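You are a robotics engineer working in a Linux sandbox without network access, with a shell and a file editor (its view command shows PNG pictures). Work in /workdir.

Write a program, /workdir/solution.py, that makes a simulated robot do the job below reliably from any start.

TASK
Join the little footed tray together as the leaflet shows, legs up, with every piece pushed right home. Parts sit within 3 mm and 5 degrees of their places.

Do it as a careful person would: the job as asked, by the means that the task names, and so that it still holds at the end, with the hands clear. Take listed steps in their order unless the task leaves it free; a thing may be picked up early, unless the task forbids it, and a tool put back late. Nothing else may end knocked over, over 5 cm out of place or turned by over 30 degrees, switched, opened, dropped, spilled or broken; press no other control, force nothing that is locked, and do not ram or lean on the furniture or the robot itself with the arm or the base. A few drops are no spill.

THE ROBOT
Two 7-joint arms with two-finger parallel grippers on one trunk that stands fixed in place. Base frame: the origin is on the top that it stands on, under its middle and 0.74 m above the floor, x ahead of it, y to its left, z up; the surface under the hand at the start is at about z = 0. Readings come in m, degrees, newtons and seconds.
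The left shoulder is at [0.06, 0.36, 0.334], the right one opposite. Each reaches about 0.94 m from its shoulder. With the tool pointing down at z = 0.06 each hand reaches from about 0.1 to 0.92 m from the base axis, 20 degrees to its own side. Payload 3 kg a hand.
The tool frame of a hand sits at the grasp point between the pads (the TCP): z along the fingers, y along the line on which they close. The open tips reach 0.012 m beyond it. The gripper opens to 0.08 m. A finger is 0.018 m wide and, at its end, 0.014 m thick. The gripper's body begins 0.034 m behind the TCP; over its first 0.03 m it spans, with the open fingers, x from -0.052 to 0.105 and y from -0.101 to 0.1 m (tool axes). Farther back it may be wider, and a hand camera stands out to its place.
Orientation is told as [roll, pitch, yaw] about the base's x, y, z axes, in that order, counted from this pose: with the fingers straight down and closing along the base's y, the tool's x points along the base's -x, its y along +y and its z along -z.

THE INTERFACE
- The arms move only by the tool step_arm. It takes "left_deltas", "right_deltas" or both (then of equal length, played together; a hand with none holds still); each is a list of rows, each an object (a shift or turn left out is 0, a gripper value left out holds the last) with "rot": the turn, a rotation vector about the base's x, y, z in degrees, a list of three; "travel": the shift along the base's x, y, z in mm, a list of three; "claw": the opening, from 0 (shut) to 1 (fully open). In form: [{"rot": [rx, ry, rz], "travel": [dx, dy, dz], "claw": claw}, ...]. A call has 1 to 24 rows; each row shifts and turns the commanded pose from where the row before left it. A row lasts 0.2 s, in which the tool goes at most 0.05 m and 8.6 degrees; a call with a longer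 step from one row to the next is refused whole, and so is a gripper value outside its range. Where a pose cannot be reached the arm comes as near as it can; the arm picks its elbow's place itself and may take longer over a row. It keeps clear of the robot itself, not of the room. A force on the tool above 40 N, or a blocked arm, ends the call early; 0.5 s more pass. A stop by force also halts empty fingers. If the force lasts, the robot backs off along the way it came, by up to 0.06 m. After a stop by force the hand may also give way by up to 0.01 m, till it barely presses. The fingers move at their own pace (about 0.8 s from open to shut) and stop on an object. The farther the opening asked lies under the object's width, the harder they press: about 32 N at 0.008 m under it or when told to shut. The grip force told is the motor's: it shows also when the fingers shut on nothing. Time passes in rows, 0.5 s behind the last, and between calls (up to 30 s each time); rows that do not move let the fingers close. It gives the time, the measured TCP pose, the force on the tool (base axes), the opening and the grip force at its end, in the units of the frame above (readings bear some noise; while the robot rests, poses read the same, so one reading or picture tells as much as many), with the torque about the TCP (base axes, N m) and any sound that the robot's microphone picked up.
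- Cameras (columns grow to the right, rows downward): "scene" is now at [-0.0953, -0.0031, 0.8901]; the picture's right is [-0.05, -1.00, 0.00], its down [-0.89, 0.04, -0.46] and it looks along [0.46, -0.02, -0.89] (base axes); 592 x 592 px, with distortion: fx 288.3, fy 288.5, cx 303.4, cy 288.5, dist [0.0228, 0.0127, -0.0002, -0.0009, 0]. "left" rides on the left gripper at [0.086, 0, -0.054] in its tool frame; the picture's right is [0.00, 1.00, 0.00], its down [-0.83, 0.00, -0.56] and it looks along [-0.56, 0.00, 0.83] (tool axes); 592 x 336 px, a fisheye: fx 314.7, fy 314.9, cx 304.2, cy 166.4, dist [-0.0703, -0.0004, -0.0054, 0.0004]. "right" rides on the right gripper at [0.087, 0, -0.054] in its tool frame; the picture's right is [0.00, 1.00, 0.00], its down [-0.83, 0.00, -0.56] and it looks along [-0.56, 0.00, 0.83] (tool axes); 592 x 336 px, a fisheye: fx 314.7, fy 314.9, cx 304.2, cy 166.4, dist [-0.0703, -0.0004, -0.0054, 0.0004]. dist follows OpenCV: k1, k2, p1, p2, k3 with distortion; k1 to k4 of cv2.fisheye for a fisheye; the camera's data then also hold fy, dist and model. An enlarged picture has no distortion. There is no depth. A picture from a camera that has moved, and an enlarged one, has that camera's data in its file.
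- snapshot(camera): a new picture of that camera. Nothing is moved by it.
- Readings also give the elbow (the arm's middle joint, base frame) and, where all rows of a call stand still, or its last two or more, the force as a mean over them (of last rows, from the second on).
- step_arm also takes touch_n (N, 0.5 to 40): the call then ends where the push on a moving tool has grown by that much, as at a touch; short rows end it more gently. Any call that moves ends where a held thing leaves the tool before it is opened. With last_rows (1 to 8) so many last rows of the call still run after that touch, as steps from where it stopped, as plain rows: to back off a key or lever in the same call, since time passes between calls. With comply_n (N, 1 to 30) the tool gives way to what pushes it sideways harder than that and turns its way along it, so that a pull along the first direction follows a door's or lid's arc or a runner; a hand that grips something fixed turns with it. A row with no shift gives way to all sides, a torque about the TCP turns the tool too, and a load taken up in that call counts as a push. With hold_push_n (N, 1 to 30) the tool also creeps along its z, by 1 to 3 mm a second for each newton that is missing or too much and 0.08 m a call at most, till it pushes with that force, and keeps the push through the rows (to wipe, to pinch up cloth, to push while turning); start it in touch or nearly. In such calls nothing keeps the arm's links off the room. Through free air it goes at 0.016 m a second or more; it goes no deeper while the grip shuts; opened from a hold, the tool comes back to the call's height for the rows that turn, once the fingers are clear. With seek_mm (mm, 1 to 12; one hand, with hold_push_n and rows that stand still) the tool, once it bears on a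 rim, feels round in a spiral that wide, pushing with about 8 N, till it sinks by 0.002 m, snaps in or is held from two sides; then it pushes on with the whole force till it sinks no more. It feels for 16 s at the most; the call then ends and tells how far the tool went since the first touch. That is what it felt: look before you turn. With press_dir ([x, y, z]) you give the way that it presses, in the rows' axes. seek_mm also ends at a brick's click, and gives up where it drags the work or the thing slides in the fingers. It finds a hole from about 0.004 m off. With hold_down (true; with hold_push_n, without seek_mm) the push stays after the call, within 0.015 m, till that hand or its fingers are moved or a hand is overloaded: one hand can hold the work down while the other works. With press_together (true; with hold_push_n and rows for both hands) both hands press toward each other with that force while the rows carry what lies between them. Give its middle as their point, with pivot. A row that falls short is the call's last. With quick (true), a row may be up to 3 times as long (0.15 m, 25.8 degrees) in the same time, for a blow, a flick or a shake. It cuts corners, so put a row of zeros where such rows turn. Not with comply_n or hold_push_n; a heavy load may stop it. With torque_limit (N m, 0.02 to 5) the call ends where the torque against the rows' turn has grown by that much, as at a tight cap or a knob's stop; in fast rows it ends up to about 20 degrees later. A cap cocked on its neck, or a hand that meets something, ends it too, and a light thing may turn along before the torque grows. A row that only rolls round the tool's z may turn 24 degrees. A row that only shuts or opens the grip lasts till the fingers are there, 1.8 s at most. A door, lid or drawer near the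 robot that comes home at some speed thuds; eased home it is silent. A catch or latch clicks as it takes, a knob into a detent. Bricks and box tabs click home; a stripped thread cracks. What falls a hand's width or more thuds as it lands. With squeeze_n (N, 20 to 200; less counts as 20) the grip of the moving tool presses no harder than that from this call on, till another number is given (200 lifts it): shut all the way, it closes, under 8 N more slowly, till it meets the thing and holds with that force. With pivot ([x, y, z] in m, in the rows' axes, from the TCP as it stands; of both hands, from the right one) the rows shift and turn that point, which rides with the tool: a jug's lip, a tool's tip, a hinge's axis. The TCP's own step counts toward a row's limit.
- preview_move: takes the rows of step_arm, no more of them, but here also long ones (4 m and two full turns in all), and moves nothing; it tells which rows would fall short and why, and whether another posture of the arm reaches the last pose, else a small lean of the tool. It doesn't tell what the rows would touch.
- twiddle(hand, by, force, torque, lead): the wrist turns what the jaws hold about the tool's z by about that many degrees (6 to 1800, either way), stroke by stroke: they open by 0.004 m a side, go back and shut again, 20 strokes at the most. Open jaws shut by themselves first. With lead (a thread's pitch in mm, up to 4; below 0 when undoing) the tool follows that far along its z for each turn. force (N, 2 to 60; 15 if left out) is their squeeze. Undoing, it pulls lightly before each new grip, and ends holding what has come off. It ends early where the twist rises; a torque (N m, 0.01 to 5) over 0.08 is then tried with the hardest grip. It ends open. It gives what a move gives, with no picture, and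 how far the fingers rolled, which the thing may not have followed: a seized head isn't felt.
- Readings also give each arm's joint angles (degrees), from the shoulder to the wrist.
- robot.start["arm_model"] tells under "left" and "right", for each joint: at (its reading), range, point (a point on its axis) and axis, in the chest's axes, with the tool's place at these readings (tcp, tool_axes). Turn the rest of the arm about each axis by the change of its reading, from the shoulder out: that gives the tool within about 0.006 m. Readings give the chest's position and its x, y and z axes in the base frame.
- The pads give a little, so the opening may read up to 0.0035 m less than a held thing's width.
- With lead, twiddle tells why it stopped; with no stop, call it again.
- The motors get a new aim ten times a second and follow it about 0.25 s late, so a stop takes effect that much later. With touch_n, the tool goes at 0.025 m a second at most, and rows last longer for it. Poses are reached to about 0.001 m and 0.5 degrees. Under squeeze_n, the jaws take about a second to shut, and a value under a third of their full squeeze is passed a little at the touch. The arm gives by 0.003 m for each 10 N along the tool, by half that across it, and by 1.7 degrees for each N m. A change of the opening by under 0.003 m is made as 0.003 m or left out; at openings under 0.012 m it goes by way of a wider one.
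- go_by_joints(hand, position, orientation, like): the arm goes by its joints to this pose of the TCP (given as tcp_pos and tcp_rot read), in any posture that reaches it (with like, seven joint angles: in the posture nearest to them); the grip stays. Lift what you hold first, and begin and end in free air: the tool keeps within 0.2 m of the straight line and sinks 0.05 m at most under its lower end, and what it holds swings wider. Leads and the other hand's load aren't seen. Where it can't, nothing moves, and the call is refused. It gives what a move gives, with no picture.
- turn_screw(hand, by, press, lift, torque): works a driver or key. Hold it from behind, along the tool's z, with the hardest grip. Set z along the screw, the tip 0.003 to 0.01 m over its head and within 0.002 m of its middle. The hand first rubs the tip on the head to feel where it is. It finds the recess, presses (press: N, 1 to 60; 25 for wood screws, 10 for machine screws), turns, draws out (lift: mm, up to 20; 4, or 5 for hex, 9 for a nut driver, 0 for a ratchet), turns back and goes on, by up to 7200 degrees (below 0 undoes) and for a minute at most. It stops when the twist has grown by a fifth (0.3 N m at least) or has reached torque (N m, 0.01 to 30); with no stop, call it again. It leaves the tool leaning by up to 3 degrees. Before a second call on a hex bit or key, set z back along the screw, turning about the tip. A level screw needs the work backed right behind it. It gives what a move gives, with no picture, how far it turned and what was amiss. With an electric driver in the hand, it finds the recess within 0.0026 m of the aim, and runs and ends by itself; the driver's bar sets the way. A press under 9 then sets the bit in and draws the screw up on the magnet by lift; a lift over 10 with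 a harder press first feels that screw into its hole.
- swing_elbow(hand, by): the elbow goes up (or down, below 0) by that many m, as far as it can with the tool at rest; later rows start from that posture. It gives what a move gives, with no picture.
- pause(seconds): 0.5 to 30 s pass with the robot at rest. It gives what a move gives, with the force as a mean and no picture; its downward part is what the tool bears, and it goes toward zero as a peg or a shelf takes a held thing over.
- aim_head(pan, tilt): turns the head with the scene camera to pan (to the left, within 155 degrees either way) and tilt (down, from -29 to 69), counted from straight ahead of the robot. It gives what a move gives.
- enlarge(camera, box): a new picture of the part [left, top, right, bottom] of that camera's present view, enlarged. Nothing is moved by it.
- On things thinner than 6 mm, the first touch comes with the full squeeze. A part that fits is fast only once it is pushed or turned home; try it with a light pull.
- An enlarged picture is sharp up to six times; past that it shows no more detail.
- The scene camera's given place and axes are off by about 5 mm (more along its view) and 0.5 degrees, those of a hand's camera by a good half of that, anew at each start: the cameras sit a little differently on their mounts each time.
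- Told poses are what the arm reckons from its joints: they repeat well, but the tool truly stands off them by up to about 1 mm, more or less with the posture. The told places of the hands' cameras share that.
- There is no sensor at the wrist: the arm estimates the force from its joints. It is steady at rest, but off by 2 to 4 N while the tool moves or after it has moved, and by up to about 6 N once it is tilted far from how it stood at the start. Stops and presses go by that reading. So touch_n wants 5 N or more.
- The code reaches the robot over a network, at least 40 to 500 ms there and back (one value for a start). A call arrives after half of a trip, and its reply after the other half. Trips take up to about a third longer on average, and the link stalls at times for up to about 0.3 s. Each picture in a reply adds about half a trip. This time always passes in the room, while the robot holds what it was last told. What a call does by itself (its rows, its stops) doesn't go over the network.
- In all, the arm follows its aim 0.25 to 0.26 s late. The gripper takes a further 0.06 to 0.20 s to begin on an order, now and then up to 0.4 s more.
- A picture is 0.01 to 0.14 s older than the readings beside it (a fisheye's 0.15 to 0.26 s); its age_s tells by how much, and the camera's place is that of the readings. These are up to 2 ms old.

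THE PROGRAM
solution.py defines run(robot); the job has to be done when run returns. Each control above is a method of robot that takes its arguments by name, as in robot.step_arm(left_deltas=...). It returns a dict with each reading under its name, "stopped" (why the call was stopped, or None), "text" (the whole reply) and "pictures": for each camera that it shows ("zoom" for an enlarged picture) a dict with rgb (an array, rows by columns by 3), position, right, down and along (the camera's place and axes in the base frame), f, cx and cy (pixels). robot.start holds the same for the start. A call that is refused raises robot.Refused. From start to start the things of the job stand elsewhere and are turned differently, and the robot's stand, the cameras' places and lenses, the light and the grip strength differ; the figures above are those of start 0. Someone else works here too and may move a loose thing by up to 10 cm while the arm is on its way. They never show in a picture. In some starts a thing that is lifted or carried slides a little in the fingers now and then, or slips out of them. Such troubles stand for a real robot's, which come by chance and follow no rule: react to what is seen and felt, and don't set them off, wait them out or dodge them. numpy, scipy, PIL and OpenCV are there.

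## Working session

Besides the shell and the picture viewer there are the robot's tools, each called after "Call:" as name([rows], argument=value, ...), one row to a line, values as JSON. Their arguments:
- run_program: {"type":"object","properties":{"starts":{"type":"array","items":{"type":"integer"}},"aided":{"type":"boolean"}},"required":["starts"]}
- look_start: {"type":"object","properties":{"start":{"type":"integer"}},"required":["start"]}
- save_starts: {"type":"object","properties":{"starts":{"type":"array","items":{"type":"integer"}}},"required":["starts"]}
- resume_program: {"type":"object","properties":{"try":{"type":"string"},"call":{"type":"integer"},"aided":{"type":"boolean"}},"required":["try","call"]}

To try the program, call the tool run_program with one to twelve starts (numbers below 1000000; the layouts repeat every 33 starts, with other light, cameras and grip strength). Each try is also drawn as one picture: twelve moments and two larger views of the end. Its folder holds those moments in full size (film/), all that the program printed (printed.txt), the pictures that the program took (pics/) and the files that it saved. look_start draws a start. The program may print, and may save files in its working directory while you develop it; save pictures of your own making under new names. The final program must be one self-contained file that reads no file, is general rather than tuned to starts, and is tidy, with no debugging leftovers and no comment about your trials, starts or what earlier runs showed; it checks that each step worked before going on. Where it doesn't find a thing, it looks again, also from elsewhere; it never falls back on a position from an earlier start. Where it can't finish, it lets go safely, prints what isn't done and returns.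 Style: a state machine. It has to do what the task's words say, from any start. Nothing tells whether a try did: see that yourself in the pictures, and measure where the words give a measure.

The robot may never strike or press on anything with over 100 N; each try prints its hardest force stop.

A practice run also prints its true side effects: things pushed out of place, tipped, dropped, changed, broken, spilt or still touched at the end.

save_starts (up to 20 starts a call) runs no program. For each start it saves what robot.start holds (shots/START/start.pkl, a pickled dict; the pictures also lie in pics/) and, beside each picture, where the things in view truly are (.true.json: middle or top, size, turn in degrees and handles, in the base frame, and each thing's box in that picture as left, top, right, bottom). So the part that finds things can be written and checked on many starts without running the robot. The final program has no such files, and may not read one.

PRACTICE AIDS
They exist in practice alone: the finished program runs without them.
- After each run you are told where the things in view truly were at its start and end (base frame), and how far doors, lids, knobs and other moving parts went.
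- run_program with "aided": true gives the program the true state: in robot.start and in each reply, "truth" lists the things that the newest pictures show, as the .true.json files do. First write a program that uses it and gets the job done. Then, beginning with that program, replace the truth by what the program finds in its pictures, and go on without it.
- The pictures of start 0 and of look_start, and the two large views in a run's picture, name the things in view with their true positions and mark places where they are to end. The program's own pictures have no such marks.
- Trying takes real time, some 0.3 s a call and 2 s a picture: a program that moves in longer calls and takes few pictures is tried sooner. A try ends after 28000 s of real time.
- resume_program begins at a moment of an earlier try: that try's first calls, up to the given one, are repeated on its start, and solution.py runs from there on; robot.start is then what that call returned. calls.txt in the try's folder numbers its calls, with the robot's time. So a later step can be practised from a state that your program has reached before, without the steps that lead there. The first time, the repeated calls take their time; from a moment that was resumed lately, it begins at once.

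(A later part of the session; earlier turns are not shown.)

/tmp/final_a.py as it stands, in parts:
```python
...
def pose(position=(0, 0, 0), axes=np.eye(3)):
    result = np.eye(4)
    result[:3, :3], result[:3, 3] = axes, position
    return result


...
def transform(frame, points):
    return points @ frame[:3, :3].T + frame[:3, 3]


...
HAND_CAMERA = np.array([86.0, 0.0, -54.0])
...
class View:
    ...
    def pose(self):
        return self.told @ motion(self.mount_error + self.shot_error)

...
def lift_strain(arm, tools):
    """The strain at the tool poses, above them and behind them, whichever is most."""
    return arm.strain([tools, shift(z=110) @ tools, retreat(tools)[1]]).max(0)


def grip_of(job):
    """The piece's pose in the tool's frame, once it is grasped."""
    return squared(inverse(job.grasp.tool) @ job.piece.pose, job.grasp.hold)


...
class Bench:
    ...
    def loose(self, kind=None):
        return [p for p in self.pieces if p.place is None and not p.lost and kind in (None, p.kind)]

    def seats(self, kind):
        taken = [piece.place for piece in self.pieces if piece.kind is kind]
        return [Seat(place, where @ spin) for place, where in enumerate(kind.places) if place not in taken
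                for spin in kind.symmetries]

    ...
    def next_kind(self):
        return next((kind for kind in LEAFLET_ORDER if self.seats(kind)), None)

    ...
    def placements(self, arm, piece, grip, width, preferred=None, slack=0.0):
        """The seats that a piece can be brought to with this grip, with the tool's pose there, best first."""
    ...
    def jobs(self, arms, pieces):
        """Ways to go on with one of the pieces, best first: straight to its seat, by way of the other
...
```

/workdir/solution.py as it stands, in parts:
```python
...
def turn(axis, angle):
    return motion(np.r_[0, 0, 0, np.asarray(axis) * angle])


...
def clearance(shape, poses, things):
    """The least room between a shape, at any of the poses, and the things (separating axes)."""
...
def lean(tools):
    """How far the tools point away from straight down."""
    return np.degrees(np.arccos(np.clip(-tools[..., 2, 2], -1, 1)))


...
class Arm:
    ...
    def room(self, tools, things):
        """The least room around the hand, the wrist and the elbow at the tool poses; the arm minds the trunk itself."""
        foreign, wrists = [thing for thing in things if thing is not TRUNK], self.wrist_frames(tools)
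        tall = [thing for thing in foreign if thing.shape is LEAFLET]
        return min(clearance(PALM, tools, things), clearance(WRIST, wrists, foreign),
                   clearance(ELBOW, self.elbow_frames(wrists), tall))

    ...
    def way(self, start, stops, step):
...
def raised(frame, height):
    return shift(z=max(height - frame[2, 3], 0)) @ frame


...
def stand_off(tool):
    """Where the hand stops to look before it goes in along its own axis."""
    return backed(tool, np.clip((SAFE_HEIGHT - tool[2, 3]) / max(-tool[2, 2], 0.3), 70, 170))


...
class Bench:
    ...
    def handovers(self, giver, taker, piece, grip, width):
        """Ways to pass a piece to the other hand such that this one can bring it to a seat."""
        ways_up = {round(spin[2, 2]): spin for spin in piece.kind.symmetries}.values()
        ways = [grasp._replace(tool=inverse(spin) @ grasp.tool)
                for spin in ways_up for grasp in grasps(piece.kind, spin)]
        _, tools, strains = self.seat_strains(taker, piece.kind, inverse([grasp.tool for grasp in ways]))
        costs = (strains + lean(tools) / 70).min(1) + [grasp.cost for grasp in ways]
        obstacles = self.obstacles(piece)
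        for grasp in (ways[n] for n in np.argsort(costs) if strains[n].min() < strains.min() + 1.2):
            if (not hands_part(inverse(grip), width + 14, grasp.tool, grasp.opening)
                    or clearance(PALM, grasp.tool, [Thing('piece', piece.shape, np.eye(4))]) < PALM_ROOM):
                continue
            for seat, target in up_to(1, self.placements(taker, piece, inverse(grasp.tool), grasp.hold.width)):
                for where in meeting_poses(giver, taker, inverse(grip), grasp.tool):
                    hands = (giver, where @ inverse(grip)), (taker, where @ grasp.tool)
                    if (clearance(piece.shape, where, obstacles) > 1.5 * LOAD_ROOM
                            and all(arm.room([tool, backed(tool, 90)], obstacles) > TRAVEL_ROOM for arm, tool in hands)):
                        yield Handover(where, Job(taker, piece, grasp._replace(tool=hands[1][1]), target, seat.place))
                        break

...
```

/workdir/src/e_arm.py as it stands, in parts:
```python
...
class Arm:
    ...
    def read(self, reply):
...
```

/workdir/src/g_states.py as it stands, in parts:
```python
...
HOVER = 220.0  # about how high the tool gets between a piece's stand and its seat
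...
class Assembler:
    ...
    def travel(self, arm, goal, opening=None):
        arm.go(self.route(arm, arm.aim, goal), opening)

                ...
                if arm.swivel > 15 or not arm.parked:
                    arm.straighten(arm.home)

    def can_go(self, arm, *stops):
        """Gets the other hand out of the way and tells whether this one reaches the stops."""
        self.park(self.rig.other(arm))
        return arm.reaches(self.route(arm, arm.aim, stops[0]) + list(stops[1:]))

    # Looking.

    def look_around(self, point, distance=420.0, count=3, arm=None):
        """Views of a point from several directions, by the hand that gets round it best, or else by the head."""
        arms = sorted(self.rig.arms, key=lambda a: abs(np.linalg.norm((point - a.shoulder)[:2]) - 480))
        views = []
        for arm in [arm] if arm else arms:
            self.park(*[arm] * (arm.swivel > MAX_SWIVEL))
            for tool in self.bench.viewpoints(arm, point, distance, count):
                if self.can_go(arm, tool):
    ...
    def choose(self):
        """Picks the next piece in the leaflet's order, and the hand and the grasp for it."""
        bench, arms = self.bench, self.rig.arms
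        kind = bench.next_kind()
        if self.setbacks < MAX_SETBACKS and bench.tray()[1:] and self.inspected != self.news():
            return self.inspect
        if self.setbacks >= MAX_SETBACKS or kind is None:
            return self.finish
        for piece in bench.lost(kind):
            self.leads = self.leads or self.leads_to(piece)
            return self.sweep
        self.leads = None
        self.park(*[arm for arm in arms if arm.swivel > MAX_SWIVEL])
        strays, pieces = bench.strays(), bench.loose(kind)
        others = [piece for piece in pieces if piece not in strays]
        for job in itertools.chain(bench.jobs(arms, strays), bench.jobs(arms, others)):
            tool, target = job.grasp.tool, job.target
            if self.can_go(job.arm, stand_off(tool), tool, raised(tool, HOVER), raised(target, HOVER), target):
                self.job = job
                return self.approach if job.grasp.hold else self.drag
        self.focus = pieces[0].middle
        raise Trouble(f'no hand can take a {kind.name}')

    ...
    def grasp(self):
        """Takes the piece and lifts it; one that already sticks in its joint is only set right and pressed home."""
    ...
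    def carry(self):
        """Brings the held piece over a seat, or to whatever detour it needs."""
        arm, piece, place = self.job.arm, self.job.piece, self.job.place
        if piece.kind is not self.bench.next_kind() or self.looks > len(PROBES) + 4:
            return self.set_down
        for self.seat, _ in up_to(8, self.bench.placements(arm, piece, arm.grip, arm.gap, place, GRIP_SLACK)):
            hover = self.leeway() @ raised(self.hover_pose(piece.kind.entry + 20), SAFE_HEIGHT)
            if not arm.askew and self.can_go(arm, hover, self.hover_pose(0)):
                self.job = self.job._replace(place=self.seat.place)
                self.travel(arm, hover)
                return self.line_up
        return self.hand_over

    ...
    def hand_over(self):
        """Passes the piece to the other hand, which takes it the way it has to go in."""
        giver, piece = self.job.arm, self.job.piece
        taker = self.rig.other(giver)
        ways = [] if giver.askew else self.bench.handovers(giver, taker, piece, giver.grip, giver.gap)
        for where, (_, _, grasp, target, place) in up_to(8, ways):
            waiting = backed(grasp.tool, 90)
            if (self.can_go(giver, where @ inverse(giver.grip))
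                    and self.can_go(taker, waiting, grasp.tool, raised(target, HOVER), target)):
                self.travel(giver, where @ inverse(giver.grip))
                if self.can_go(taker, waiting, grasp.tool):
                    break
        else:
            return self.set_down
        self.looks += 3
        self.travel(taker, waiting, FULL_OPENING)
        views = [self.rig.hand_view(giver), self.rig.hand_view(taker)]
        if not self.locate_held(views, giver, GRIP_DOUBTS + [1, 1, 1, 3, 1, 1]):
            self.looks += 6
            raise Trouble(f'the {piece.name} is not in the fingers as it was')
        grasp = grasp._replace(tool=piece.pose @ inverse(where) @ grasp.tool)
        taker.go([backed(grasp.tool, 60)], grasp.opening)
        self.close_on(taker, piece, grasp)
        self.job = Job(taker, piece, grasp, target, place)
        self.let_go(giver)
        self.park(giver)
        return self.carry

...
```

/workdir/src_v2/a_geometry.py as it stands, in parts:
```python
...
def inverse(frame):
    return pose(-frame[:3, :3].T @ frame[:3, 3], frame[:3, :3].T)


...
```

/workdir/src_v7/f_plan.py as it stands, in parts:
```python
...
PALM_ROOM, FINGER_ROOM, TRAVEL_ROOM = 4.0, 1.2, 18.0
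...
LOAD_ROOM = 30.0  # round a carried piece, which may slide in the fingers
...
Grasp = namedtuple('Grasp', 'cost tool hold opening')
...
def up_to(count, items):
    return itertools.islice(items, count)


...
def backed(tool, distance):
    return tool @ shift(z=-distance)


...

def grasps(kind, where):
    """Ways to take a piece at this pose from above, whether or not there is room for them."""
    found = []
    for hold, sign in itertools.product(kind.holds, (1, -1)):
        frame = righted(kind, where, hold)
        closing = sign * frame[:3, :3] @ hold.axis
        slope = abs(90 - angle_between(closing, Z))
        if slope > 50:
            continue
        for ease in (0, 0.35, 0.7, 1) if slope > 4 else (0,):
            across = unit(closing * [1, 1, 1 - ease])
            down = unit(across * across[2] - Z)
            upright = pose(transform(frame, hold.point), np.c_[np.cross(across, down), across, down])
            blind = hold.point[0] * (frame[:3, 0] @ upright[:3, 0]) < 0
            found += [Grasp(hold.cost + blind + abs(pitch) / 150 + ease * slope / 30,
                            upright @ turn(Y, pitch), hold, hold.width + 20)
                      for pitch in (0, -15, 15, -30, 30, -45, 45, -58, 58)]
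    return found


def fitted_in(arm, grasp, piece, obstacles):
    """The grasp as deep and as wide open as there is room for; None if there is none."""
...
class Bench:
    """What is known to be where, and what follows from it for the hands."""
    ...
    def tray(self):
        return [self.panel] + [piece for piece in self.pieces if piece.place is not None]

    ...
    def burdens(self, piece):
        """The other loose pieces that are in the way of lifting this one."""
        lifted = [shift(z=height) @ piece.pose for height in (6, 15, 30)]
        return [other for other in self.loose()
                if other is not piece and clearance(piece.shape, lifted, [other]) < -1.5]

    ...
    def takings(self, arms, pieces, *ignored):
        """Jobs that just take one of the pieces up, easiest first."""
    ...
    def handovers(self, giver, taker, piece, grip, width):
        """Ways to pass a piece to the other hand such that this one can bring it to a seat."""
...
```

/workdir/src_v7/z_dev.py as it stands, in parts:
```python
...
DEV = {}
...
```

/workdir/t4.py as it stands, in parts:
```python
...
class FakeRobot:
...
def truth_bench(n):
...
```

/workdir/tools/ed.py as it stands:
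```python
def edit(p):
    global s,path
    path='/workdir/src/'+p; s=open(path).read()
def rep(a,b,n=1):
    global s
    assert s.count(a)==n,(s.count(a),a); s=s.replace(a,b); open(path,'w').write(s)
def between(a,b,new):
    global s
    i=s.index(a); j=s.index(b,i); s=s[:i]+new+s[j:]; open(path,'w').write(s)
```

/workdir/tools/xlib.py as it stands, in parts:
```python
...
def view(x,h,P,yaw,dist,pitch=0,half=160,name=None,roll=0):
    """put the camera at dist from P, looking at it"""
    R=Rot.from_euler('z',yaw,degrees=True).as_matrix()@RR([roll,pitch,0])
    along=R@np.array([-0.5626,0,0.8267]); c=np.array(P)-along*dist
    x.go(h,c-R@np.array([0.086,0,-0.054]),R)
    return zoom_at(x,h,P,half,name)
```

```bash
cd /workdir && cat > t38.py <<'EOF'
src=open('/workdir/t4.py').read().split("if __name__")[0]; exec(src)
for n in map(int,sys.argv[1:]):
    A=Assembler(FakeRobot(n)); A.bench=b=truth_bench(n); out=[]
    while b.next_kind() and b.loose(b.next_kind()):
        j=next(b.jobs(A.rig.arms,b.loose(b.next_kind())),None)
        if not j: out.append('none'); break
        seat=next(b.placements(j.arm,j.piece,grip_of(j),j.grasp.hold.width,j.place),[None])[0]
        s=max(lift_strain(j.arm,np.array([j.grasp.tool,j.target])))
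        tag='' if seat else 'DETOUR'
        lens=transform(inverse(grip_of(j)),HAND_CAMERA); d=np.linalg.norm(lens-np.clip(lens,*j.piece.shape.bounds))
        seat=seat or b.seats(j.piece.kind)[0]
        out.append('%s%s%.1f/%d%s'%(tag,j.arm.side[0],s,d,'!' if d<32 else ''))
        j.piece.place=seat.place; j.piece.pose=b.panel.pose@seat.goal
    print(n,' '.join(out),flush=True)
EOF
(python t38.py $(seq 0 16) > /tmp/o1.txt 2>&1 &) ; timeout 550 python t38.py $(seq 17 32) > /tmp/o2.txt 2>&1; sleep 5; cat /tmp/o1.txt /tmp/o2.txt
```

```text
0 r0.0/39 l0.0/39 r0.0/48 l0.0/74 l0.0/80 r0.0/80 r0.0/80 l0.0/80 r0.0/49 l0.0/49 l0.4/57 r0.5/61
1 r0.0/39 l0.0/39 l0.0/48 r0.0/74 r0.0/80 l0.0/80 r0.0/80 l0.0/80 r0.0/49 l0.0/62 l0.1/50 l0.1/47
2 r0.0/39 l0.0/49 l0.0/48 r0.0/48 r0.0/80 l0.0/80 l0.0/80 r0.0/80 r0.0/49 l0.0/49 r0.1/53 r0.0/47
3 l0.0/39 r0.0/39 l0.0/48 r0.0/64 l0.0/80 r0.0/80 l0.0/80 r0.0/80 r0.0/49 l0.1/49 r0.2/47 r0.4/47
4 r0.0/39 l0.0/49 l0.0/48 r0.0/48 r0.0/80 l0.0/80 r0.0/80 l0.0/80 r0.0/49 l0.0/49 l0.0/53 l0.1/53
5 r0.0/39 l0.0/39 r0.0/48 l0.0/48 l0.0/80 r0.0/80 r0.0/80 l0.0/80 r0.0/49 l0.0/49 r0.0/47 l0.1/47
6 r0.0/39 l0.0/39 l0.0/48 r0.0/48 l0.0/80 r0.0/80 l0.0/80 r0.0/80 l0.0/49 r0.0/49 r0.4/53 l0.6/46
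7 l0.0/39 r0.0/39 r0.0/48 l0.1/74 l0.0/80 r0.0/80 l0.0/80 r0.0/80 r0.0/49 l0.0/49 r0.0/47 r0.2/47
8 l0.0/39
9 l0.0/39 r0.0/39 l0.0/48 r0.0/48 r0.0/80 l0.0/80 l0.0/80 r0.0/80 r0.0/49 l0.0/49 r0.0/47 l0.8/61
10 l0.0/39 r0.0/39 r0.1/48 l0.0/48 r0.0/80 l0.0/80 r0.0/80 l0.3/80 r0.1/49 r0.0/49 r0.1/47 r0.4/49
11 r0.0/39 l0.0/39 l0.0/48 r0.0/48 l0.0/80 r0.0/80 r0.0/80 l0.0/80 l0.0/49 r0.0/49 r0.2/47 l0.0/75
12 l0.0/39 r0.0/39 l0.0/48 r0.0/48 r0.0/80 l0.0/80 l0.0/80 r0.0/80 r0.0/49 l0.0/49 l0.0/53 l0.1/47
13 l0.0/39 r0.0/39 l0.1/64 r0.1/74 l0.0/80 r0.0/80 r0.0/80 l0.0/80 r0.0/49 l0.0/49 l0.2/47 r0.3/58
14 l0.2/39
15 r0.0/39 l0.0/39 l0.0/48 r0.0/64 r0.0/80 l0.0/80 r0.0/80 l0.0/80 r0.0/49 l0.6/95 l0.0/47 r0.0/47
16 l0.0/39 r0.0/39 r0.0/48 l0.0/48 l0.0/80 r0.0/80 r0.0/80 l0.0/80 l0.0/49 r0.0/49 r0.2/53 r0.0/47
17 r0.0/39 l0.0/39 l0.0/48 r0.0/48 r0.0/80 l0.0/80 l0.0/80 r0.0/80 r0.0/49 l0.0/49 r0.3/49 l0.4/47
18 l0.0/39 r0.0/49 r0.0/48 l0.0/48 l0.0/80 r0.0/80 l0.0/80 r0.0/80 l0.0/49 r0.0/49 r0.2/47 l0.2/53
19 l0.0/39 r0.0/39 r0.0/48 l0.0/48 l0.0/80 r0.0/80 l0.0/80 r0.0/80 l0.0/49 r0.0/49 r0.1/47 l0.5/58
20 r0.0/39 l0.0/39 l0.0/48 r0.0/48 r0.0/80 l0.0/80 l0.0/80 r0.0/80 r0.1/49 l0.1/87 l0.0/47 r0.0/47
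21 l0.0/39
22 r0.0/39 l0.0/49 l0.0/48 r0.0/48 r0.0/80 l0.0/80 l0.0/80 r0.0/80 r0.0/49 l0.0/49 l0.1/47 r0.5/52
23 l0.0/39 l0.2/39 l0.0/48 l0.6/48 l0.0/80 l0.0/80 l0.2/80 l0.1/86 l0.0/49 l0.0/49 l0.0/47 l0.0/49
24 r0.3/49 l1.1/59 r0.2/48 DETOURl0.2/43 l0.3/80 r0.0/80 l0.4/74 r2.1/86 r1.6/49 l1.0/87 l0.5/23! l0.9/54
25 r0.0/39 l0.0/39 l0.0/48 r0.0/64 r0.0/80 l0.0/80 r0.0/80 l0.0/80 r0.0/49 l0.0/49 r0.0/47 l0.2/47
26 r0.0/39 l0.0/49 l0.0/48 r0.0/48 r0.0/80 l0.0/80 r0.0/80 l0.0/80 l0.0/49 l0.2/49 l0.2/54 r0.3/47
27 r0.0/39 l0.0/39 r0.0/48 l0.0/48 r0.0/80 l0.0/80 r0.0/80 l0.0/80 l0.1/49 l0.1/49 l0.1/47 r0.4/23!
28 r0.0/39 l0.0/39 r0.0/48 l0.0/48 l0.0/80 r0.0/80 l0.0/80 r0.0/80 r0.0/49 r0.1/49 l0.4/53 r0.4/53
29 r0.0/39 l0.0/39 l0.0/48 r0.0/64 l0.0/80 r0.0/80 r0.0/80 l0.0/80 r0.1/49 l0.2/49 l0.3/47 r0.5/47
30 r0.1/39 l0.0/49 l0.0/48 r0.0/48 l0.0/80 r0.0/80 l0.0/80 l0.1/80 r0.0/49 l0.0/49 l0.1/47 r0.4/59
31 r0.0/39 l0.0/39 r0.0/64 l0.0/74 r0.0/80 l0.0/80 r0.0/80 l0.0/80 l0.0/49 r0.0/49 l0.1/61 l0.1/47
32 r0.0/39 l0.0/39 l0.0/48 r0.0/48 r0.0/80 r0.0/80 l0.1/80 l0.0/80 r0.0/49 l0.0/49 r0.0/47 l0.5/47
```

```bash
cd /workdir && cat > /tmp/e2.py <<'EOF'
exec(open('/workdir/tools/ed.py').read())
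edit('f_plan.py')
rep('''def grasps(kind, where):''', '''def blinding(kind, where, tool):
    """Whether a grasp brings the piece so near to the hand's camera that it hides most of the view."""
    lens = transform(inverse(where) @ tool, HAND_CAMERA)
    return np.linalg.norm(lens - np.clip(lens, *kind.shape.bounds)) < 30


def grasps(kind, where):''')
between("            blind = hold.point[0]", "    return found\n\n\ndef fitted_in", """            end_unseen = hold.point[0] * (frame[:3, 0] @ upright[:3, 0]) < 0
            for pitch in (0, -15, 15, -30, 30, -45, 45, -58, 58):
                tool = upright @ turn(Y, pitch)
                cost = hold.cost + end_unseen + 1.5 * blinding(kind, frame, tool) + abs(pitch) / 150 + ease * slope / 30
                found.append(Grasp(cost, tool, hold, hold.width + 20))
""")
rep("""                    if (clearance(piece.shape, where, obstacles) > 1.5 * LOAD_ROOM
                            and all(arm.room([tool, backed(tool, 90)], obstacles) > TRAVEL_ROOM for arm, tool in hands)):
""", """                    rooms = (arm.room([tool, backed(tool, 90)], obstacles) for arm, tool in hands)
                    if clearance(piece.shape, where, obstacles) > 1.5 * LOAD_ROOM and min(rooms) > TRAVEL_ROOM:
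""")
EOF
python /tmp/e2.py && ./build.sh final && awk 'length>120' solution.py; python t38.py 24 27 6 7 23 15
cat > tools/hand_harness.py <<'EOF'

_MAX=24
def _setup(A):
    """test harness: takes pieces with odd grasps and passes them to the other hand"""
    G=globals(); plain=G.setdefault('_hes',hesitation); jobs=G.setdefault('_jobs',Bench.jobs)
    seed=int(abs(A.rig.scene_pose[:3,3]).sum()*1e4)%100000+int(A.rig.lenses['scene']['rgb'].sum()%1000)
    rng=np.random.default_rng(seed); tried=set()
    def forced(self,arms,pieces):
        due=[p for p in pieces if p.kind is self.next_kind() and not self.burdens(p)]
        step=len(self.tray())
        if due and step not in tried and rng.random()<(0.35 if step<5 else 0.5 if step<9 else 1):
            tried.add(step)
            G['hesitation']=lambda piece: rng.uniform(0,2.5)
            ts=list(up_to(12,self.takings(arms,due)))
            G['hesitation']=plain
            for job in ts:
                for where,_ in up_to(1,self.handovers(job.arm,arms[job.arm is arms[0]],job.piece,grip_of(job),job.grasp.hold.width)):
                    DEV['force']=1
                    yield job._replace(target=where@inverse(grip_of(job)))
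        if due: tried.add(step)
        DEV['force']=0
        yield from jobs(self,arms,pieces)
    Bench.jobs=forced
    carry=A.carry
    def c():
        if DEV.get('force'):
            DEV['force']=0; print('FORCED hand-over',A.job.piece.name,'lean %.0f'%lean(A.job.grasp.tool),A.job.grasp.hold.point); return A.hand_over
        return carry()
    A.carry=c
EOF
./build.sh dev tools/hand_harness.py
```

```text
2071 solution.py
24 r0.3/49 l1.1/59 r0.2/48 DETOURl0.1/43 l0.3/80 r0.0/80 l0.4/74 r2.1/86 r1.6/49 l1.0/87 l0.4/30! l0.9/54
27 r0.0/39 l0.0/39 r0.0/48 l0.0/48 r0.0/80 l0.0/80 r0.0/80 l0.0/80 l0.1/49 l0.1/49 l0.1/47 r0.3/30!
6 r0.0/39 l0.0/39 l0.0/48 r0.0/48 l0.0/80 r0.0/80 l0.0/80 r0.0/80 l0.0/49 r0.0/49 r0.4/53 l0.6/46
7 l0.0/39 r0.0/39 r0.0/48 l0.1/74 l0.0/80 r0.0/80 l0.0/80 r0.0/80 r0.0/49 l0.0/49 r0.0/47 r0.2/47
23 l0.0/39 l0.2/39 l0.0/48 l0.6/48 l0.0/80 l0.0/80 l0.2/80 l0.1/86 l0.0/49 l0.0/49 l0.0/47 l0.0/49
15 r0.0/39 l0.0/39 l0.0/48 r0.0/64 r0.0/80 l0.0/80 r0.0/80 l0.0/80 r0.0/49 l0.6/95 l0.0/47 r0.0/47
2186 solution.py
```

Call:
run_program(starts=[64,65,71,72], aided=true)

```text
start 64: the program ran to its end; ended at 1079 s after 553 calls; force stops 0; side effects: none; picture: runs/035_start64/film.png
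truly, at the start (base frame, m): footed tray panel middle [0.549, 0.024, 0.01], turned 88.0 degrees; square leg middle [0.562, -0.179, 0.07], turned 87.0 degrees; square leg middle [0.562, 0.241, 0.07], turned 94.0 degrees; square leg middle [0.551, -0.378, 0.07], turned 87.0 degrees; square leg middle [0.548, 0.441, 0.07], turned 94.0 degrees; long apron middle [0.609, -0.282, 0.028], turned 87.0 degrees; short apron middle [0.666, -0.285, 0.028], turned 87.0 degrees; long stretcher middle [0.499, -0.276, 0.022], turned 87.0 degrees; foot runner middle [0.387, -0.275, 0.007], turned -98.0 degrees; long apron middle [0.608, 0.345, 0.028], turned 94.0 degrees; short apron middle [0.665, 0.349, 0.028], turned 94.0 degrees; long stretcher middle [0.498, 0.337, 0.022], turned 94.0 degrees; foot runner middle [0.437, 0.46, 0.016], turned -80.0 degrees; second footed tray board middle [0.553, 0.341, 0.009], turned 94.0 degrees; first footed tray board middle [0.554, -0.279, 0.009], turned 87.0 degrees; footed tray leaflet middle [0.223, 0.01, 0.133], turned 76.0 degrees
truly, at the end (base frame, m): footed tray panel middle [0.549, 0.024, 0.01], turned 88.0 degrees; square leg middle [0.616, -0.081, 0.072], turned 88.0 degrees; square leg middle [0.623, 0.125, 0.072], turned 88.0 degrees; square leg middle [0.476, -0.076, 0.072], turned 88.0 degrees; square leg middle [0.483, 0.13, 0.072], turned 88.0 degrees; long apron middle [0.619, 0.022, 0.032], turned 88.0 degrees; short apron middle [0.546, -0.078, 0.032], turned -2.0 degrees; long stretcher middle [0.619, 0.022, 0.081], turned -92.0 degrees; foot runner middle [0.553, 0.127, 0.127], turned 178.0 degrees; long apron middle [0.48, 0.027, 0.032], turned 88.0 degrees; short apron middle [0.553, 0.127, 0.032], turned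 178.0 degrees; long stretcher middle [0.48, 0.027, 0.081], turned 88.0 degrees; foot runner middle [0.546, -0.079, 0.127], turned -2.0 degrees
The tray is joined.

start 65: the program ran to its end; ended at 1050 s after 636 calls; force stops 0; side effects: none; picture: runs/035_start65/film.png
truly, at the start (base frame, m): footed tray panel middle [0.573, 0.068, 0.01], turned 30.0 degrees; square leg middle [0.583, -0.153, 0.07], turned 88.0 degrees; square leg middle [0.552, 0.302, 0.07], turned 90.0 degrees; square leg middle [0.575, -0.353, 0.07], turned 88.0 degrees; square leg middle [0.553, 0.502, 0.07], turned 90.0 degrees; long apron middle [0.632, -0.255, 0.028], turned 88.0 degrees; short apron middle [0.689, -0.257, 0.028], turned 88.0 degrees; long stretcher middle [0.522, -0.251, 0.022], turned 88.0 degrees; foot runner middle [0.461, -0.248, 0.023], turned 88.0 degrees; long apron middle [0.606, 0.402, 0.028], turned 90.0 degrees; short apron middle [0.663, 0.402, 0.028], turned 90.0 degrees; long stretcher middle [0.496, 0.403, 0.022], turned 90.0 degrees; foot runner middle [0.408, 0.377, 0.017], turned -105.0 degrees; second footed tray board middle [0.551, 0.402, 0.009], turned 90.0 degrees; first footed tray board middle [0.577, -0.253, 0.009], turned 88.0 degrees
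truly, at the end (base frame, m): footed tray panel middle [0.574, 0.068, 0.01], turned 30.0 degrees; square leg middle [0.45, 0.077, 0.072], turned 120.0 degrees; square leg middle [0.698, 0.058, 0.072], turned 120.0 degrees; square leg middle [0.519, -0.044, 0.072], turned 120.0 degrees; square leg middle [0.629, 0.18, 0.072], turned 120.0 degrees; long apron middle [0.539, 0.128, 0.032], turned 30.0 degrees; short apron middle [0.485, 0.017, 0.032], turned 120.0 degrees; long stretcher middle [0.609, 0.008, 0.081], turned -150.0 degrees; foot runner middle [0.484, 0.017, 0.127], turned 120.0 degrees; long apron middle [0.609, 0.007, 0.032], turned 30.0 degrees; short apron middle [0.663, 0.119, 0.032], turned 120.0 degrees; long stretcher middle [0.539, 0.129, 0.081], turned 30.0 degrees; foot runner middle [0.663, 0.119, 0.127], turned -60.0 degrees
Setback: the short apron is not where it was.
The tray is joined.

start 71: the program ran to its end; ended at 1178 s after 667 calls; force stops 0; side effects: none; picture: runs/035_start71/film.png
truly, at the start (base frame, m): footed tray panel middle [0.51, 0.01, 0.01], turned -1.0 degrees; square leg middle [0.576, -0.182, 0.07], turned 91.0 degrees; square leg middle [0.573, 0.25, 0.07], turned 90.0 degrees; square leg middle [0.579, -0.382, 0.07], turned 91.0 degrees; square leg middle [0.574, 0.45, 0.07], turned 90.0 degrees; long apron middle [0.631, -0.281, 0.028], turned 91.0 degrees; short apron middle [0.688, -0.28, 0.028], turned 91.0 degrees; long stretcher middle [0.521, -0.283, 0.022], turned 91.0 degrees; foot runner middle [0.46, -0.283, 0.023], turned 91.0 degrees; long apron middle [0.627, 0.35, 0.028], turned 90.0 degrees; short apron middle [0.684, 0.35, 0.028], turned 90.0 degrees;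 long stretcher middle [0.517, 0.35, 0.022], turned 90.0 degrees; foot runner middle [0.456, 0.351, 0.023], turned 90.0 degrees; first footed tray board middle [0.576, -0.282, 0.009], turned 91.0 degrees; second footed tray board middle [0.572, 0.35, 0.009], turned 90.0 degrees; footed tray leaflet middle [0.219, 0.068, 0.133], turned 79.0 degrees
truly, at the end (base frame, m): footed tray panel middle [0.51, 0.01, 0.01], turned -1.0 degrees; square leg middle [0.407, -0.058, 0.072], turned 89.0 degrees; square leg middle [0.615, 0.078, 0.072], turned 89.0 degrees; square leg middle [0.613, -0.062, 0.072], turned 89.0 degrees; square leg middle [0.409, 0.082, 0.072], turned 89.0 degrees; long apron middle [0.512, 0.08, 0.032], turned 179.0 degrees; short apron middle [0.614, 0.008, 0.032], turned 89.0 degrees; long stretcher middle [0.512, 0.08, 0.081], turned -1.0 degrees; foot runner middle [0.408, 0.011, 0.127], turned -91.0 degrees; long apron middle [0.51, -0.06, 0.032], turned -1.0 degrees; short apron middle [0.407, 0.012, 0.032], turned 89.0 degrees; long stretcher middle [0.51, -0.06, 0.081], turned 179.0 degrees; foot runner middle [0.614, 0.009, 0.127], turned -91.0 degrees
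Setback: the long apron does not look home.
The tray is joined.

start 72: the program ran to its end; ended at 1456 s after 691 calls; force stops 0; side effects: none; picture: runs/035_start72/film.png
truly, at the start (base frame, m): footed tray panel middle [0.52, -0.06, 0.01], turned 90.0 degrees; square leg middle [0.577, -0.27, 0.07], turned 87.0 degrees; square leg middle [0.558, 0.131, 0.07], turned 92.0 degrees; square leg middle [0.567, -0.47, 0.07], turned 87.0 degrees; square leg middle [0.55, 0.331, 0.07], turned 92.0 degrees; long apron middle [0.625, -0.373, 0.028], turned 87.0 degrees; short apron middle [0.682, -0.376, 0.028], turned 87.0 degrees; long stretcher middle [0.515, -0.367, 0.022], turned 87.0 degrees; foot runner middle [0.431, -0.306, 0.015], turned -79.0 degrees; long apron middle [0.607, 0.233, 0.028], turned 92.0 degrees; short apron middle [0.664, 0.235, 0.028], turned 92.0 degrees; long stretcher middle [0.497, 0.229, 0.022], turned 92.0 degrees; foot runner middle [0.396, 0.274, 0.012], turned -93.0 degrees; second footed tray board middle [0.552, 0.231, 0.009], turned 92.0 degrees; footed tray leaflet middle [0.223, 0.057, 0.133], turned 84.0 degrees
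truly, at the end (base frame, m): footed tray panel middle [0.52, -0.06, 0.01], turned 90.0 degrees; square leg middle [0.591, -0.163, 0.072], turned 90.0 degrees; square leg middle [0.591, 0.043, 0.072], turned 90.0 degrees; square leg middle [0.45, -0.163, 0.072], turned 90.0 degrees; square leg middle [0.451, 0.042, 0.072], turned 90.0 degrees; long apron middle [0.451, -0.06, 0.032], turned 90.0 degrees; short apron middle [0.521, -0.163, 0.032], turned 0.0 degrees; long stretcher middle [0.451, -0.061, 0.081], turned -90.0 degrees; foot runner middle [0.521, 0.042, 0.127], turned -180.0 degrees; long apron middle [0.59, -0.06, 0.032], turned 90.0 degrees; short apron middle [0.521, 0.042, 0.032], turned -180.0 degrees; long stretcher middle [0.591, -0.061, 0.081], turned 90.0 degrees; foot runner middle [0.52, -0.163, 0.127], turned 0.0 degrees
Setback: the long apron is not where it was.
Setback: the short apron is not where it was.
Setback: the short apron is not where it was.
Setback: the foot runner is not where it was.
The tray is joined.
```

```bash
cd /workdir; for r in runs/035_*; do echo == $r; grep -E "^FORCED|^Setback|unreachable|\[set_down|\[withdraw|preview|leant|heard|^Joined" $r/log.txt | cut -c1-170; done
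```

```text
== runs/035_start64
Joined a long apron.
Joined a long apron.
Joined a short apron.
Joined a short apron.
Joined a leg.
Joined a leg.
Joined a leg.
Joined a leg.
FORCED hand-over stretcher lean 15 [-40.    0.    5.2]
Joined a stretcher.
FORCED hand-over stretcher lean 15 [-40.    0.    5.2]
Joined a stretcher.
FORCED hand-over foot runner lean 0 [-18.    0.    6.9]
Joined a foot runner.
FORCED hand-over foot runner lean 15 [82.   0.   6.9]
Joined a foot runner.
== runs/035_start65
FORCED hand-over long apron lean 0 [-36.   0.  24.]
Joined a long apron.
Joined a long apron.
Joined a short apron.
Setback: the short apron is not where it was.
Joined a short apron.
Joined a leg.
Joined a leg.
Joined a leg.
Joined a leg.
FORCED hand-over stretcher lean 15 [40.   0.   5.2]
Joined a stretcher.
FORCED hand-over stretcher lean 30 [-40.    0.    5.2]
Joined a stretcher.
FORCED hand-over foot runner lean 15 [32.   0.   6.9]
   preview: right hand would fall short: row 6, 7, 8, 9, 10, 11, 12 (row 6: the arm would meet the other arm; short by 0.161 m and 21.0 degrees; no clear posture reaches 
   unreachable right [array([593.,  39., 285.,  33., -67.,  26.]), array([672.,  42., 262.,  29., -69.,  23.]), array([566.,  41., 220., -15.,   3.,  79.]), array([566., 
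   preview: right hand would fall short: row 6, 7, 8, 9, 10, 11, 12 (row 6: the arm would meet the other arm; short by 0.189 m and 25.0 degrees; no clear posture reaches 
   unreachable right [array([593.,  39., 278.,  33., -67.,  26.]), array([672.,  42., 255.,  29., -69.,  23.]), array([564.,  40., 220., -15.,   3.,  80.]), array([564., 
   preview: right hand would fall short: row 5, 6, 7, 8, 9, 10, 11, 12 (row 5: the arm would meet the other arm; short by 0.021 m and 3.0 degrees; no clear posture reache
   unreachable right [array([593.,  39., 271.,  33., -67.,  26.]), array([672.,  42., 248.,  29., -69.,  23.]), array([562.,  38., 220., -15.,   2.,  81.]), array([562., 
   preview: right hand would fall short: row 5, 6, 7, 8, 9 (row 5: the arm would meet the other arm; short by 0.1 m and 20.0 degrees; no clear posture reaches the last po
   unreachable right [array([445.,  40., 318.,  17., -15.,  50.]), array([468.,  43., 234.,  16., -15.,  47.]), array([560.,  37., 220.,  30.,  -4.,  83.]), array([560., 
   preview: right hand would fall short: row 4, 5, 6, 7 (row 4: the arm would meet the other arm; short by 0.112 m and 22.0 degrees; no clear posture reaches the last pos
   unreachable right [array([448.,  41., 311.,   6.,  -5.,  49.]), array([456.,  42., 222.,   6.,  -5.,  48.]), array([556.,  33., 220.,  -0.,   0.,  86.]), array([556., 
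   preview: right hand would fall short: row 5, 6, 7, 8, 9 (row 5: the arm would meet the other arm; short by 0.096 m and 19.0 degrees; no clear posture reaches the last 
   unreachable right [array([440.,  39., 316.,  12., -10.,  51.]), array([455.,  42., 229.,  11., -10.,  48.]), array([556.,  33., 220.,  15.,  -1.,  86.]), array([556., 
   preview: right hand would fall short: row 7, 8, 9, 10, 11, 12 (row 7: the arm would meet the other arm; short by 0.045 m and 0.0 degrees; no clear posture reaches the 
   unreachable right [array([526.,  18., 328.,  78., -26.,  72.]), array([561.,  27., 316.,  74., -37.,  63.]), array([578.,  46., 220., -29.,   9.,  74.]), array([578., 
   preview: right hand would fall short: row 5, 6, 7, 8, 9 (row 5: the arm would meet the other arm; short by 0.107 m and 20.0 degrees; no clear posture reaches the last 
   unreachable right [array([499.,  33., 320.,  19., -12.,  57.]), array([518.,  36., 237.,  18., -13.,  54.]), array([556.,  33., 220.,  30.,  -2.,  86.]), array([556., 
[set_down] t=801 cpu=64 
Joined a foot runner.
FORCED hand-over foot runner lean 0 [-4.   0.   6.9]
Joined a foot runner.
== runs/035_start71
FORCED hand-over long apron lean 0 [-36.   0.  24.]
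Setback: the long apron does not look home.
Joined a long apron.
Joined a long apron.
[withdraw] t=423 cpu=37 
[withdraw] t=438 cpu=38 
[withdraw] t=454 cpu=38 
[withdraw] t=469 cpu=39 
Joined a short apron.
Joined a short apron.
Joined a leg.
Joined a leg.
Joined a leg.
Joined a leg.
FORCED hand-over stretcher lean 15 [40.   0.   5.2]
Joined a stretcher.
FORCED hand-over stretcher lean 0 [-50.    0.    5.2]
Joined a stretcher.
FORCED hand-over foot runner lean 0 [-4.   0.   6.9]
Joined a foot runner.
FORCED hand-over foot runner lean 1 [46.   0.   6.9]
Joined a foot runner.
== runs/035_start72
FORCED hand-over long apron lean 0 [-36.   0.  24.]
Joined a long apron.
Setback: the long apron is not where it was.
Joined a long apron.
Setback: the short apron is not where it was.
Joined a short apron.
Setback: the short apron is not where it was.
Joined a short apron.
Joined a leg.
Joined a leg.
Joined a leg.
Joined a leg.
FORCED hand-over stretcher lean 0 [-40.    0.    5.2]
Joined a stretcher.
FORCED hand-over stretcher lean 15 [50.   0.   5.2]
Joined a stretcher.
FORCED hand-over foot runner lean 30 [46.   0.   6.9]
Joined a foot runner.
Setback: the foot runner is not where it was.
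Joined a foot runner.
```

```bash
cd /workdir && cat > /tmp/e3.py <<'EOF'
exec(open('/workdir/tools/ed.py').read())
edit('g_states.py')
between("        ways = [] if giver.askew else", "        else:\n            return self.set_down\n        self.looks += 3", """        ways = [] if giver.askew else list(up_to(8, self.bench.handovers(giver, taker, piece, giver.grip, giver.gap)))
        sure = (way for way in ways if self.can_do(way.job))
        for where, (_, _, grasp, target, place) in itertools.chain(sure, ways):
            waiting = backed(grasp.tool, 90)
            if self.can_go(giver, where @ inverse(giver.grip)):
                self.travel(giver, where @ inverse(giver.grip))
                if self.can_go(taker, waiting, grasp.tool):
                    break
""")
rep("""            tool, target = job.grasp.tool, job.target
            if self.can_go(job.arm, stand_off(tool), tool, raised(tool, HOVER), raised(target, HOVER), target):
""", """            if self.can_do(job):
""")
rep("""    # Looking.
""", """    def can_do(self, job):
        tool, target = job.grasp.tool, job.target
        return self.can_go(job.arm, stand_off(tool), tool, raised(tool, HOVER), raised(target, HOVER), target)

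    # Looking.
""")
EOF
python /tmp/e3.py && ./build.sh final && awk 'length>120' solution.py; awk '/^\[approach\]/{n++} n>=1 && n<=4' runs/035_start71/log.txt | grep -v "^    [lr] " | cut -c1-190 | head -150
```

```text
2074 solution.py
[approach] t=89 cpu=22 left long apron cost 0.15 open 28 place None
   pic 12 left
   track long apron 1 q 0.71 [ 0.  -0.2  0.2  0.  -0.  -0. ] sd 0.8
   track long apron 1 q 0.71 [ 0.  -0.2  0.2  0.1 -0.  -0. ] sd 5.0
[grasp] t=95 cpu=23 
FORCED hand-over long apron lean 0 [-36.   0.  24.]
[hand_over] t=105 cpu=23 
   pic 13 left
   pic 14 right
   track long apron 1 q 0.82 [ 0.2  0.1 -0.8 -0.1 -0.2 -0.1] sd 1.5
   track long apron 1 q 0.82 [ 0.2  0.1 -0.8 -0.1 -0.2 -0.1] sd 6.0
[carry] t=138 cpu=23 
[line_up] t=142 cpu=23 
   pic 15 right
   track panel 1 q 0.82 [0.5 0.7 0.7 0.1 0.  0. ] sd 0.8
   track panel 1 q 0.82 [0.5 0.7 0.7 0.1 0.  0. ] sd 5.0
   pic 16 scene
   track long apron 1 q 0.80 [ 0.2  0.2 -0.1 -0.   0.  -0. ] sd 0.5
   track long apron 1 q 0.82 [ 0.3  0.2 -0.   0.   0.5 -0. ] sd 5.0
[insert] t=143 cpu=23 
      off [-0.47, -0.63, 118.72, -0.15, -0.03, -0.24] view -1
      off [-0.77, -0.2, 19.92, -0.15, -0.03, -0.14] view -1
      off [-0.57, -0.63, 10.72, -0.15, -0.03, -0.24] view -1
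      off [0.33, -0.63, 10.72, -0.15, -0.03, -0.24] view -1
      off [0.51, 0.37, 1.77, -0.15, -0.23, -0.24] view -1
   height left 1.8
[press] t=154 cpu=24 
[release] t=156 cpu=24 
   pic 17 right
   track panel 2 q 0.80 [-0.2  0.3  0.8 -0.   0.  -0.2] sd 0.8
   track panel 2 q 0.80 [-0.3  0.3  0.9 -0.   0.  -0.2] sd 5.0
   pic 18 scene
   track long apron 1 q 0.70 [ 0.5 -0.   0.5 -0.   0.  -0. ] sd 0.8
   track long apron 1 q 0.83 [-0.6 -0.1  4.4 -0.2  2.6 -0. ] sd 3.0
   misfit long apron xy 1.6 z 0.2..8.6
Setback: the long apron does not look home.
[recover] t=163 cpu=24 
[search] t=168 cpu=24 
    straighten right [-58.6, -23.5, 0.5, 130.1, 0.2, 73.2, -0.4] None
   pic 19 left
   pic 20 left
   pic 21 left
   track panel 1 q 0.78 [-0.4 -0.7  0.3  0.  -0.1  0. ] sd 0.8
   track panel 1 q 0.78 [-0.4 -0.7  0.3  0.  -0.1  0. ] sd 5.0
   track board 1 q 0.85 [-0.3 -0.4  0.5  0.  -0.  -0. ] sd 0.8
   track board 1 q 0.85 [-0.4 -0.4  0.5  0.  -0.  -0. ] sd 5.0
   track board 1 q 0.81 [-0.3 -0.1  0.2  0.  -0.   0. ] sd 0.8
   track board 1 q 0.81 [-0.4 -0.1  0.3  0.1 -0.   0.1] sd 5.0
   track long apron 1 q 0.68 [ 0.   0.5 -0.7  0.   0.  -0. ] sd 0.8
   track long apron 1 q 0.68 [ 0.   0.5 -0.7  0.1  0.1 -0. ] sd 3.0
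   misfit long apron xy 2.0 z 0.2..8.4
   track leg 1 q 0.71 [ 0.4  0.2  0.3 -0.  -0.  -0. ] sd 0.8
   track leg 1 q 0.71 [ 0.3  0.2  0.1 -0.2 -0.3 -0.1] sd 3.0
   track stretcher 1 q 0.80 [-0.4  0.4  0.1 -0.   0.  -0. ] sd 0.8
   track stretcher 1 q 0.80 [-0.5  0.4  0.2 -0.8  0.1 -0. ] sd 3.0
   track long apron 1 q 0.66 [-0.5  0.3 -0.  -0.  -0.   0. ] sd 0.8
   track long apron 1 q 0.65 [-0.5  0.2 -0.1 -0.1 -0.2  0. ] sd 3.0
   track short apron 1 q 0.71 [-0.   0.  -0.2  0.  -0.   0. ] sd 0.8
   track short apron 1 q 0.71 [-0.   0.  -0.2  0.2 -0.1  0.2] sd 3.0
   track leg 1 q 0.70 [ 0.1  0.1  0.2 -0.  -0.  -0. ] sd 0.8
   track leg 1 q 0.70 [ 0.1  0.2  0.2 -0.3 -0.  -0. ] sd 3.0
   track stretcher 1 q 0.79 [-0.2  0.2  0.   0.  -0.   0. ] sd 0.8
   track stretcher 1 q 0.79 [-0.2  0.1 -0.1  0.3 -0.1  0.1] sd 3.0
   track foot runner 1 q 0.78 [-0.2  0.2 -0.   0.  -0.  -0. ] sd 0.8
   track foot runner 1 q 0.79 [-0.2  0.4 -0.1  1.3 -0.2 -0.1] sd 3.0
[choose] t=196 cpu=27 
[approach] t=208 cpu=27 right long apron cost 0.00 open 28 place 1
   pic 22 right
   track long apron 1 q 0.65 [ 0.2  0.7  0.7 -0.  -0.   0. ] sd 0.8
   track long apron 1 q 0.68 [-2.6  0.7  0.9 -0.  -0.   0. ] sd 5.0
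[grasp] t=218 cpu=27 
   misfit long apron xy 2.3 z 0.8..9.1
[carry] t=228 cpu=27 
[line_up] t=235 cpu=27 
   pic 23 right
   track panel 1 q 0.87 [ 0.3  0.1  0.7  0.  -0.  -0.1] sd 0.8
   track panel 1 q 0.87 [ 0.3  0.1  0.7 -0.  -0.  -0.1] sd 5.0
   pic 24 scene
   track long apron 1 q 0.70 [-0.5  0.   0.8 -0.   0.  -0. ] sd 0.5
   track long apron 1 q 0.70 [-0.6 -0.   1.8  0.   0.3 -0. ] sd 5.0
[insert] t=236 cpu=28 
      off [0.48, 0.05, 117.51, -0.09, 0.37, 0.18] view -1
      off [0.68, -0.05, 19.71, -0.09, 0.37, 0.18] view -1
      off [0.48, 0.25, 10.81, -0.09, 0.37, 0.18] view -1
      off [-0.1, 0.05, 10.79, -0.1, 0.07, -0.22] view -1
      off [0.29, -0.01, -0.16, -0.0, -0.13, -0.21] view -1
   height left -0.2
[press] t=247 cpu=28 
[release] t=249 cpu=28 
   pic 25 right
   track panel 2 q 0.83 [ 0.3  0.3  0.6 -0.  -0.  -0.1] sd 0.8
   track panel 2 q 0.83 [ 0.3  0.3  0.6 -0.   0.  -0.1] sd 5.0
   pic 26 scene
   track long apron 1 q 0.82 [ 0.   0.   0.1  0.  -0.  -0. ] sd 0.8
   track long apron 1 q 0.81 [ 0.   0.1  0.1  0.2 -0.  -0. ] sd 3.0
   misfit long apron xy 0.1 z 0.1..0.1
Joined a long apron.
[choose] t=256 cpu=28 
[inspect] t=256 cpu=28 
    straighten right [-58.9, -23.3, 0.9, 129.7, 0.1, 73.6, -0.1] None
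   pic 27 left
   pic 28 left
   pic 29 left
   track panel 2 q 0.70 [-0.6 -0.6  0.1 -0.  -0.   0. ] sd 0.8
   track panel 2 q 0.70 [-0.6 -0.6  0.1 -0.  -0.   0. ] sd 5.0
   track board 1 q 0.85 [-0.3  0.   0.   0.  -0.   0. ] sd 0.8
   track board 1 q 0.85 [-0.3  0.   0.1  0.  -0.   0. ] sd 5.0
   track board 1 q 0.81 [-0.2  0.2 -0.1  0.  -0.   0. ] sd 0.8
   track board 1 q 0.81 [-0.2  0.3 -0.2  0.  -0.   0. ] sd 5.0
   track long apron 1 q 0.63 [ 0.3  0.1 -0.  -0.  -0.  -0.1] sd 0.8
   track long apron 1 q 0.63 [ 0.3 -0.4 -0.1 -1.9 -0.  -0.1] sd 3.0
   misfit long apron xy 0.4 z -0.0..-0.0
   track leg 1 q 0.69 [-0.5  0.1 -0.8 -0.  -0.   0. ] sd 0.8
   track leg 1 q 0.69 [-0.6  0.1 -0.9 -0.4 -0.3  0.1] sd 3.0
   track stretcher 1 q 0.80 [ 0.3  0.  -0.2 -0.   0.  -0. ] sd 0.8
   track stretcher 1 q 0.80 [ 0.4 -0.  -0.3 -0.9  0.  -0. ] sd 3.0
   track long apron 1 q 0.67 [ 0.3  0.  -0.3 -0.  -0.   0. ] sd 0.8
   track long apron 1 q 0.68 [ 0.4 -0.1 -0.4 -0.6 -0.1  0. ] sd 3.0
   track short apron 1 q 0.68 [ 0.2  0.3 -0.2 -0.  -0.   0. ] sd 0.8
   track short apron 1 q 0.68 [ 0.3  0.3 -0.1 -0.1 -0.1  0.2] sd 3.0
   track leg 1 q 0.67 [-0.3  0.1 -0.2  0.  -0.1 -0. ] sd 0.8
   track leg 1 q 0.68 [-0.4  0.  -0.3  0.8 -0.3  0.1] sd 3.0
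   track stretcher 1 q 0.77 [ 0.1  0.1 -0.3  0.  -0.   0. ] sd 0.8
   track stretcher 1 q 0.77 [ 0.1  0.1 -0.3  0.4 -0.1  0. ] sd 3.0
   track foot runner 1 q 0.74 [ 0.3 -0.5  0.3 -0.  -0.   0. ] sd 0.8
   track foot runner 1 q 0.74 [ 0.5 -0.4  0.4 -1.9 -0.1 -0. ] sd 3.0
   track foot runner 1 q 0.77 [ 0.1  0.1 -0.3  0.  -0.  -0. ] sd 0.8
   track foot runner 1 q 0.78 [ 0.2  0.5 -0.5  2.1 -0.3 -0.2] sd 3.0
[choose] t=285 cpu=32 
    straighten left [-57.9, -23.3, 0.0, 129.8, 0.0, 73.7, 0.2] None
[approach] t=305 cpu=32 right long apron cost 0.00 open 28 place 0
   pic 30 right
   track long apron 1 q 0.64 [0.4 0.9 0.7 0.  0.  0. ] sd 0.8
   track long apron 1 q 0.65 [0.5 0.9 0.8 0.  0.  0. ] sd 5.0
[grasp] t=311 cpu=32 
[carry] t=321 cpu=32 
[line_up] t=326 cpu=32 
   pic 31 right
   track panel 2 q 0.78 [-0.1  0.2 -0.2  0.   0.   0. ] sd 0.8
   track panel 2 q 0.78 [-0.1  0.3 -0.2  0.   0.   0. ] sd 5.0
   pic 32 scene
   track long apron 1 q 0.69 [-0.9  0.   0.1  0.   0.1 -0.1] sd 0.5
   track long apron 1 q 0.70 [-0.8 -0.  -0.1  0.3  0.4 -0.1] sd 5.0
[insert] t=328 cpu=32 
      off [-0.37, -0.1, 118.55, 0.09, -0.18, 0.0] view 179
      off [-1.07, -0.2, 20.25, 0.09, -0.18, 0.0] view 179
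      off [-0.17, -0.1, 12.35, 0.09, -0.18, 0.0] view 179
      off [-0.27, -0.1, 11.15, 0.09, -0.18, 0.0] view 179
      off [0.53, 0.1, 0.55, 0.09, -0.18, 0.0] view 179
   height left 0.6
```

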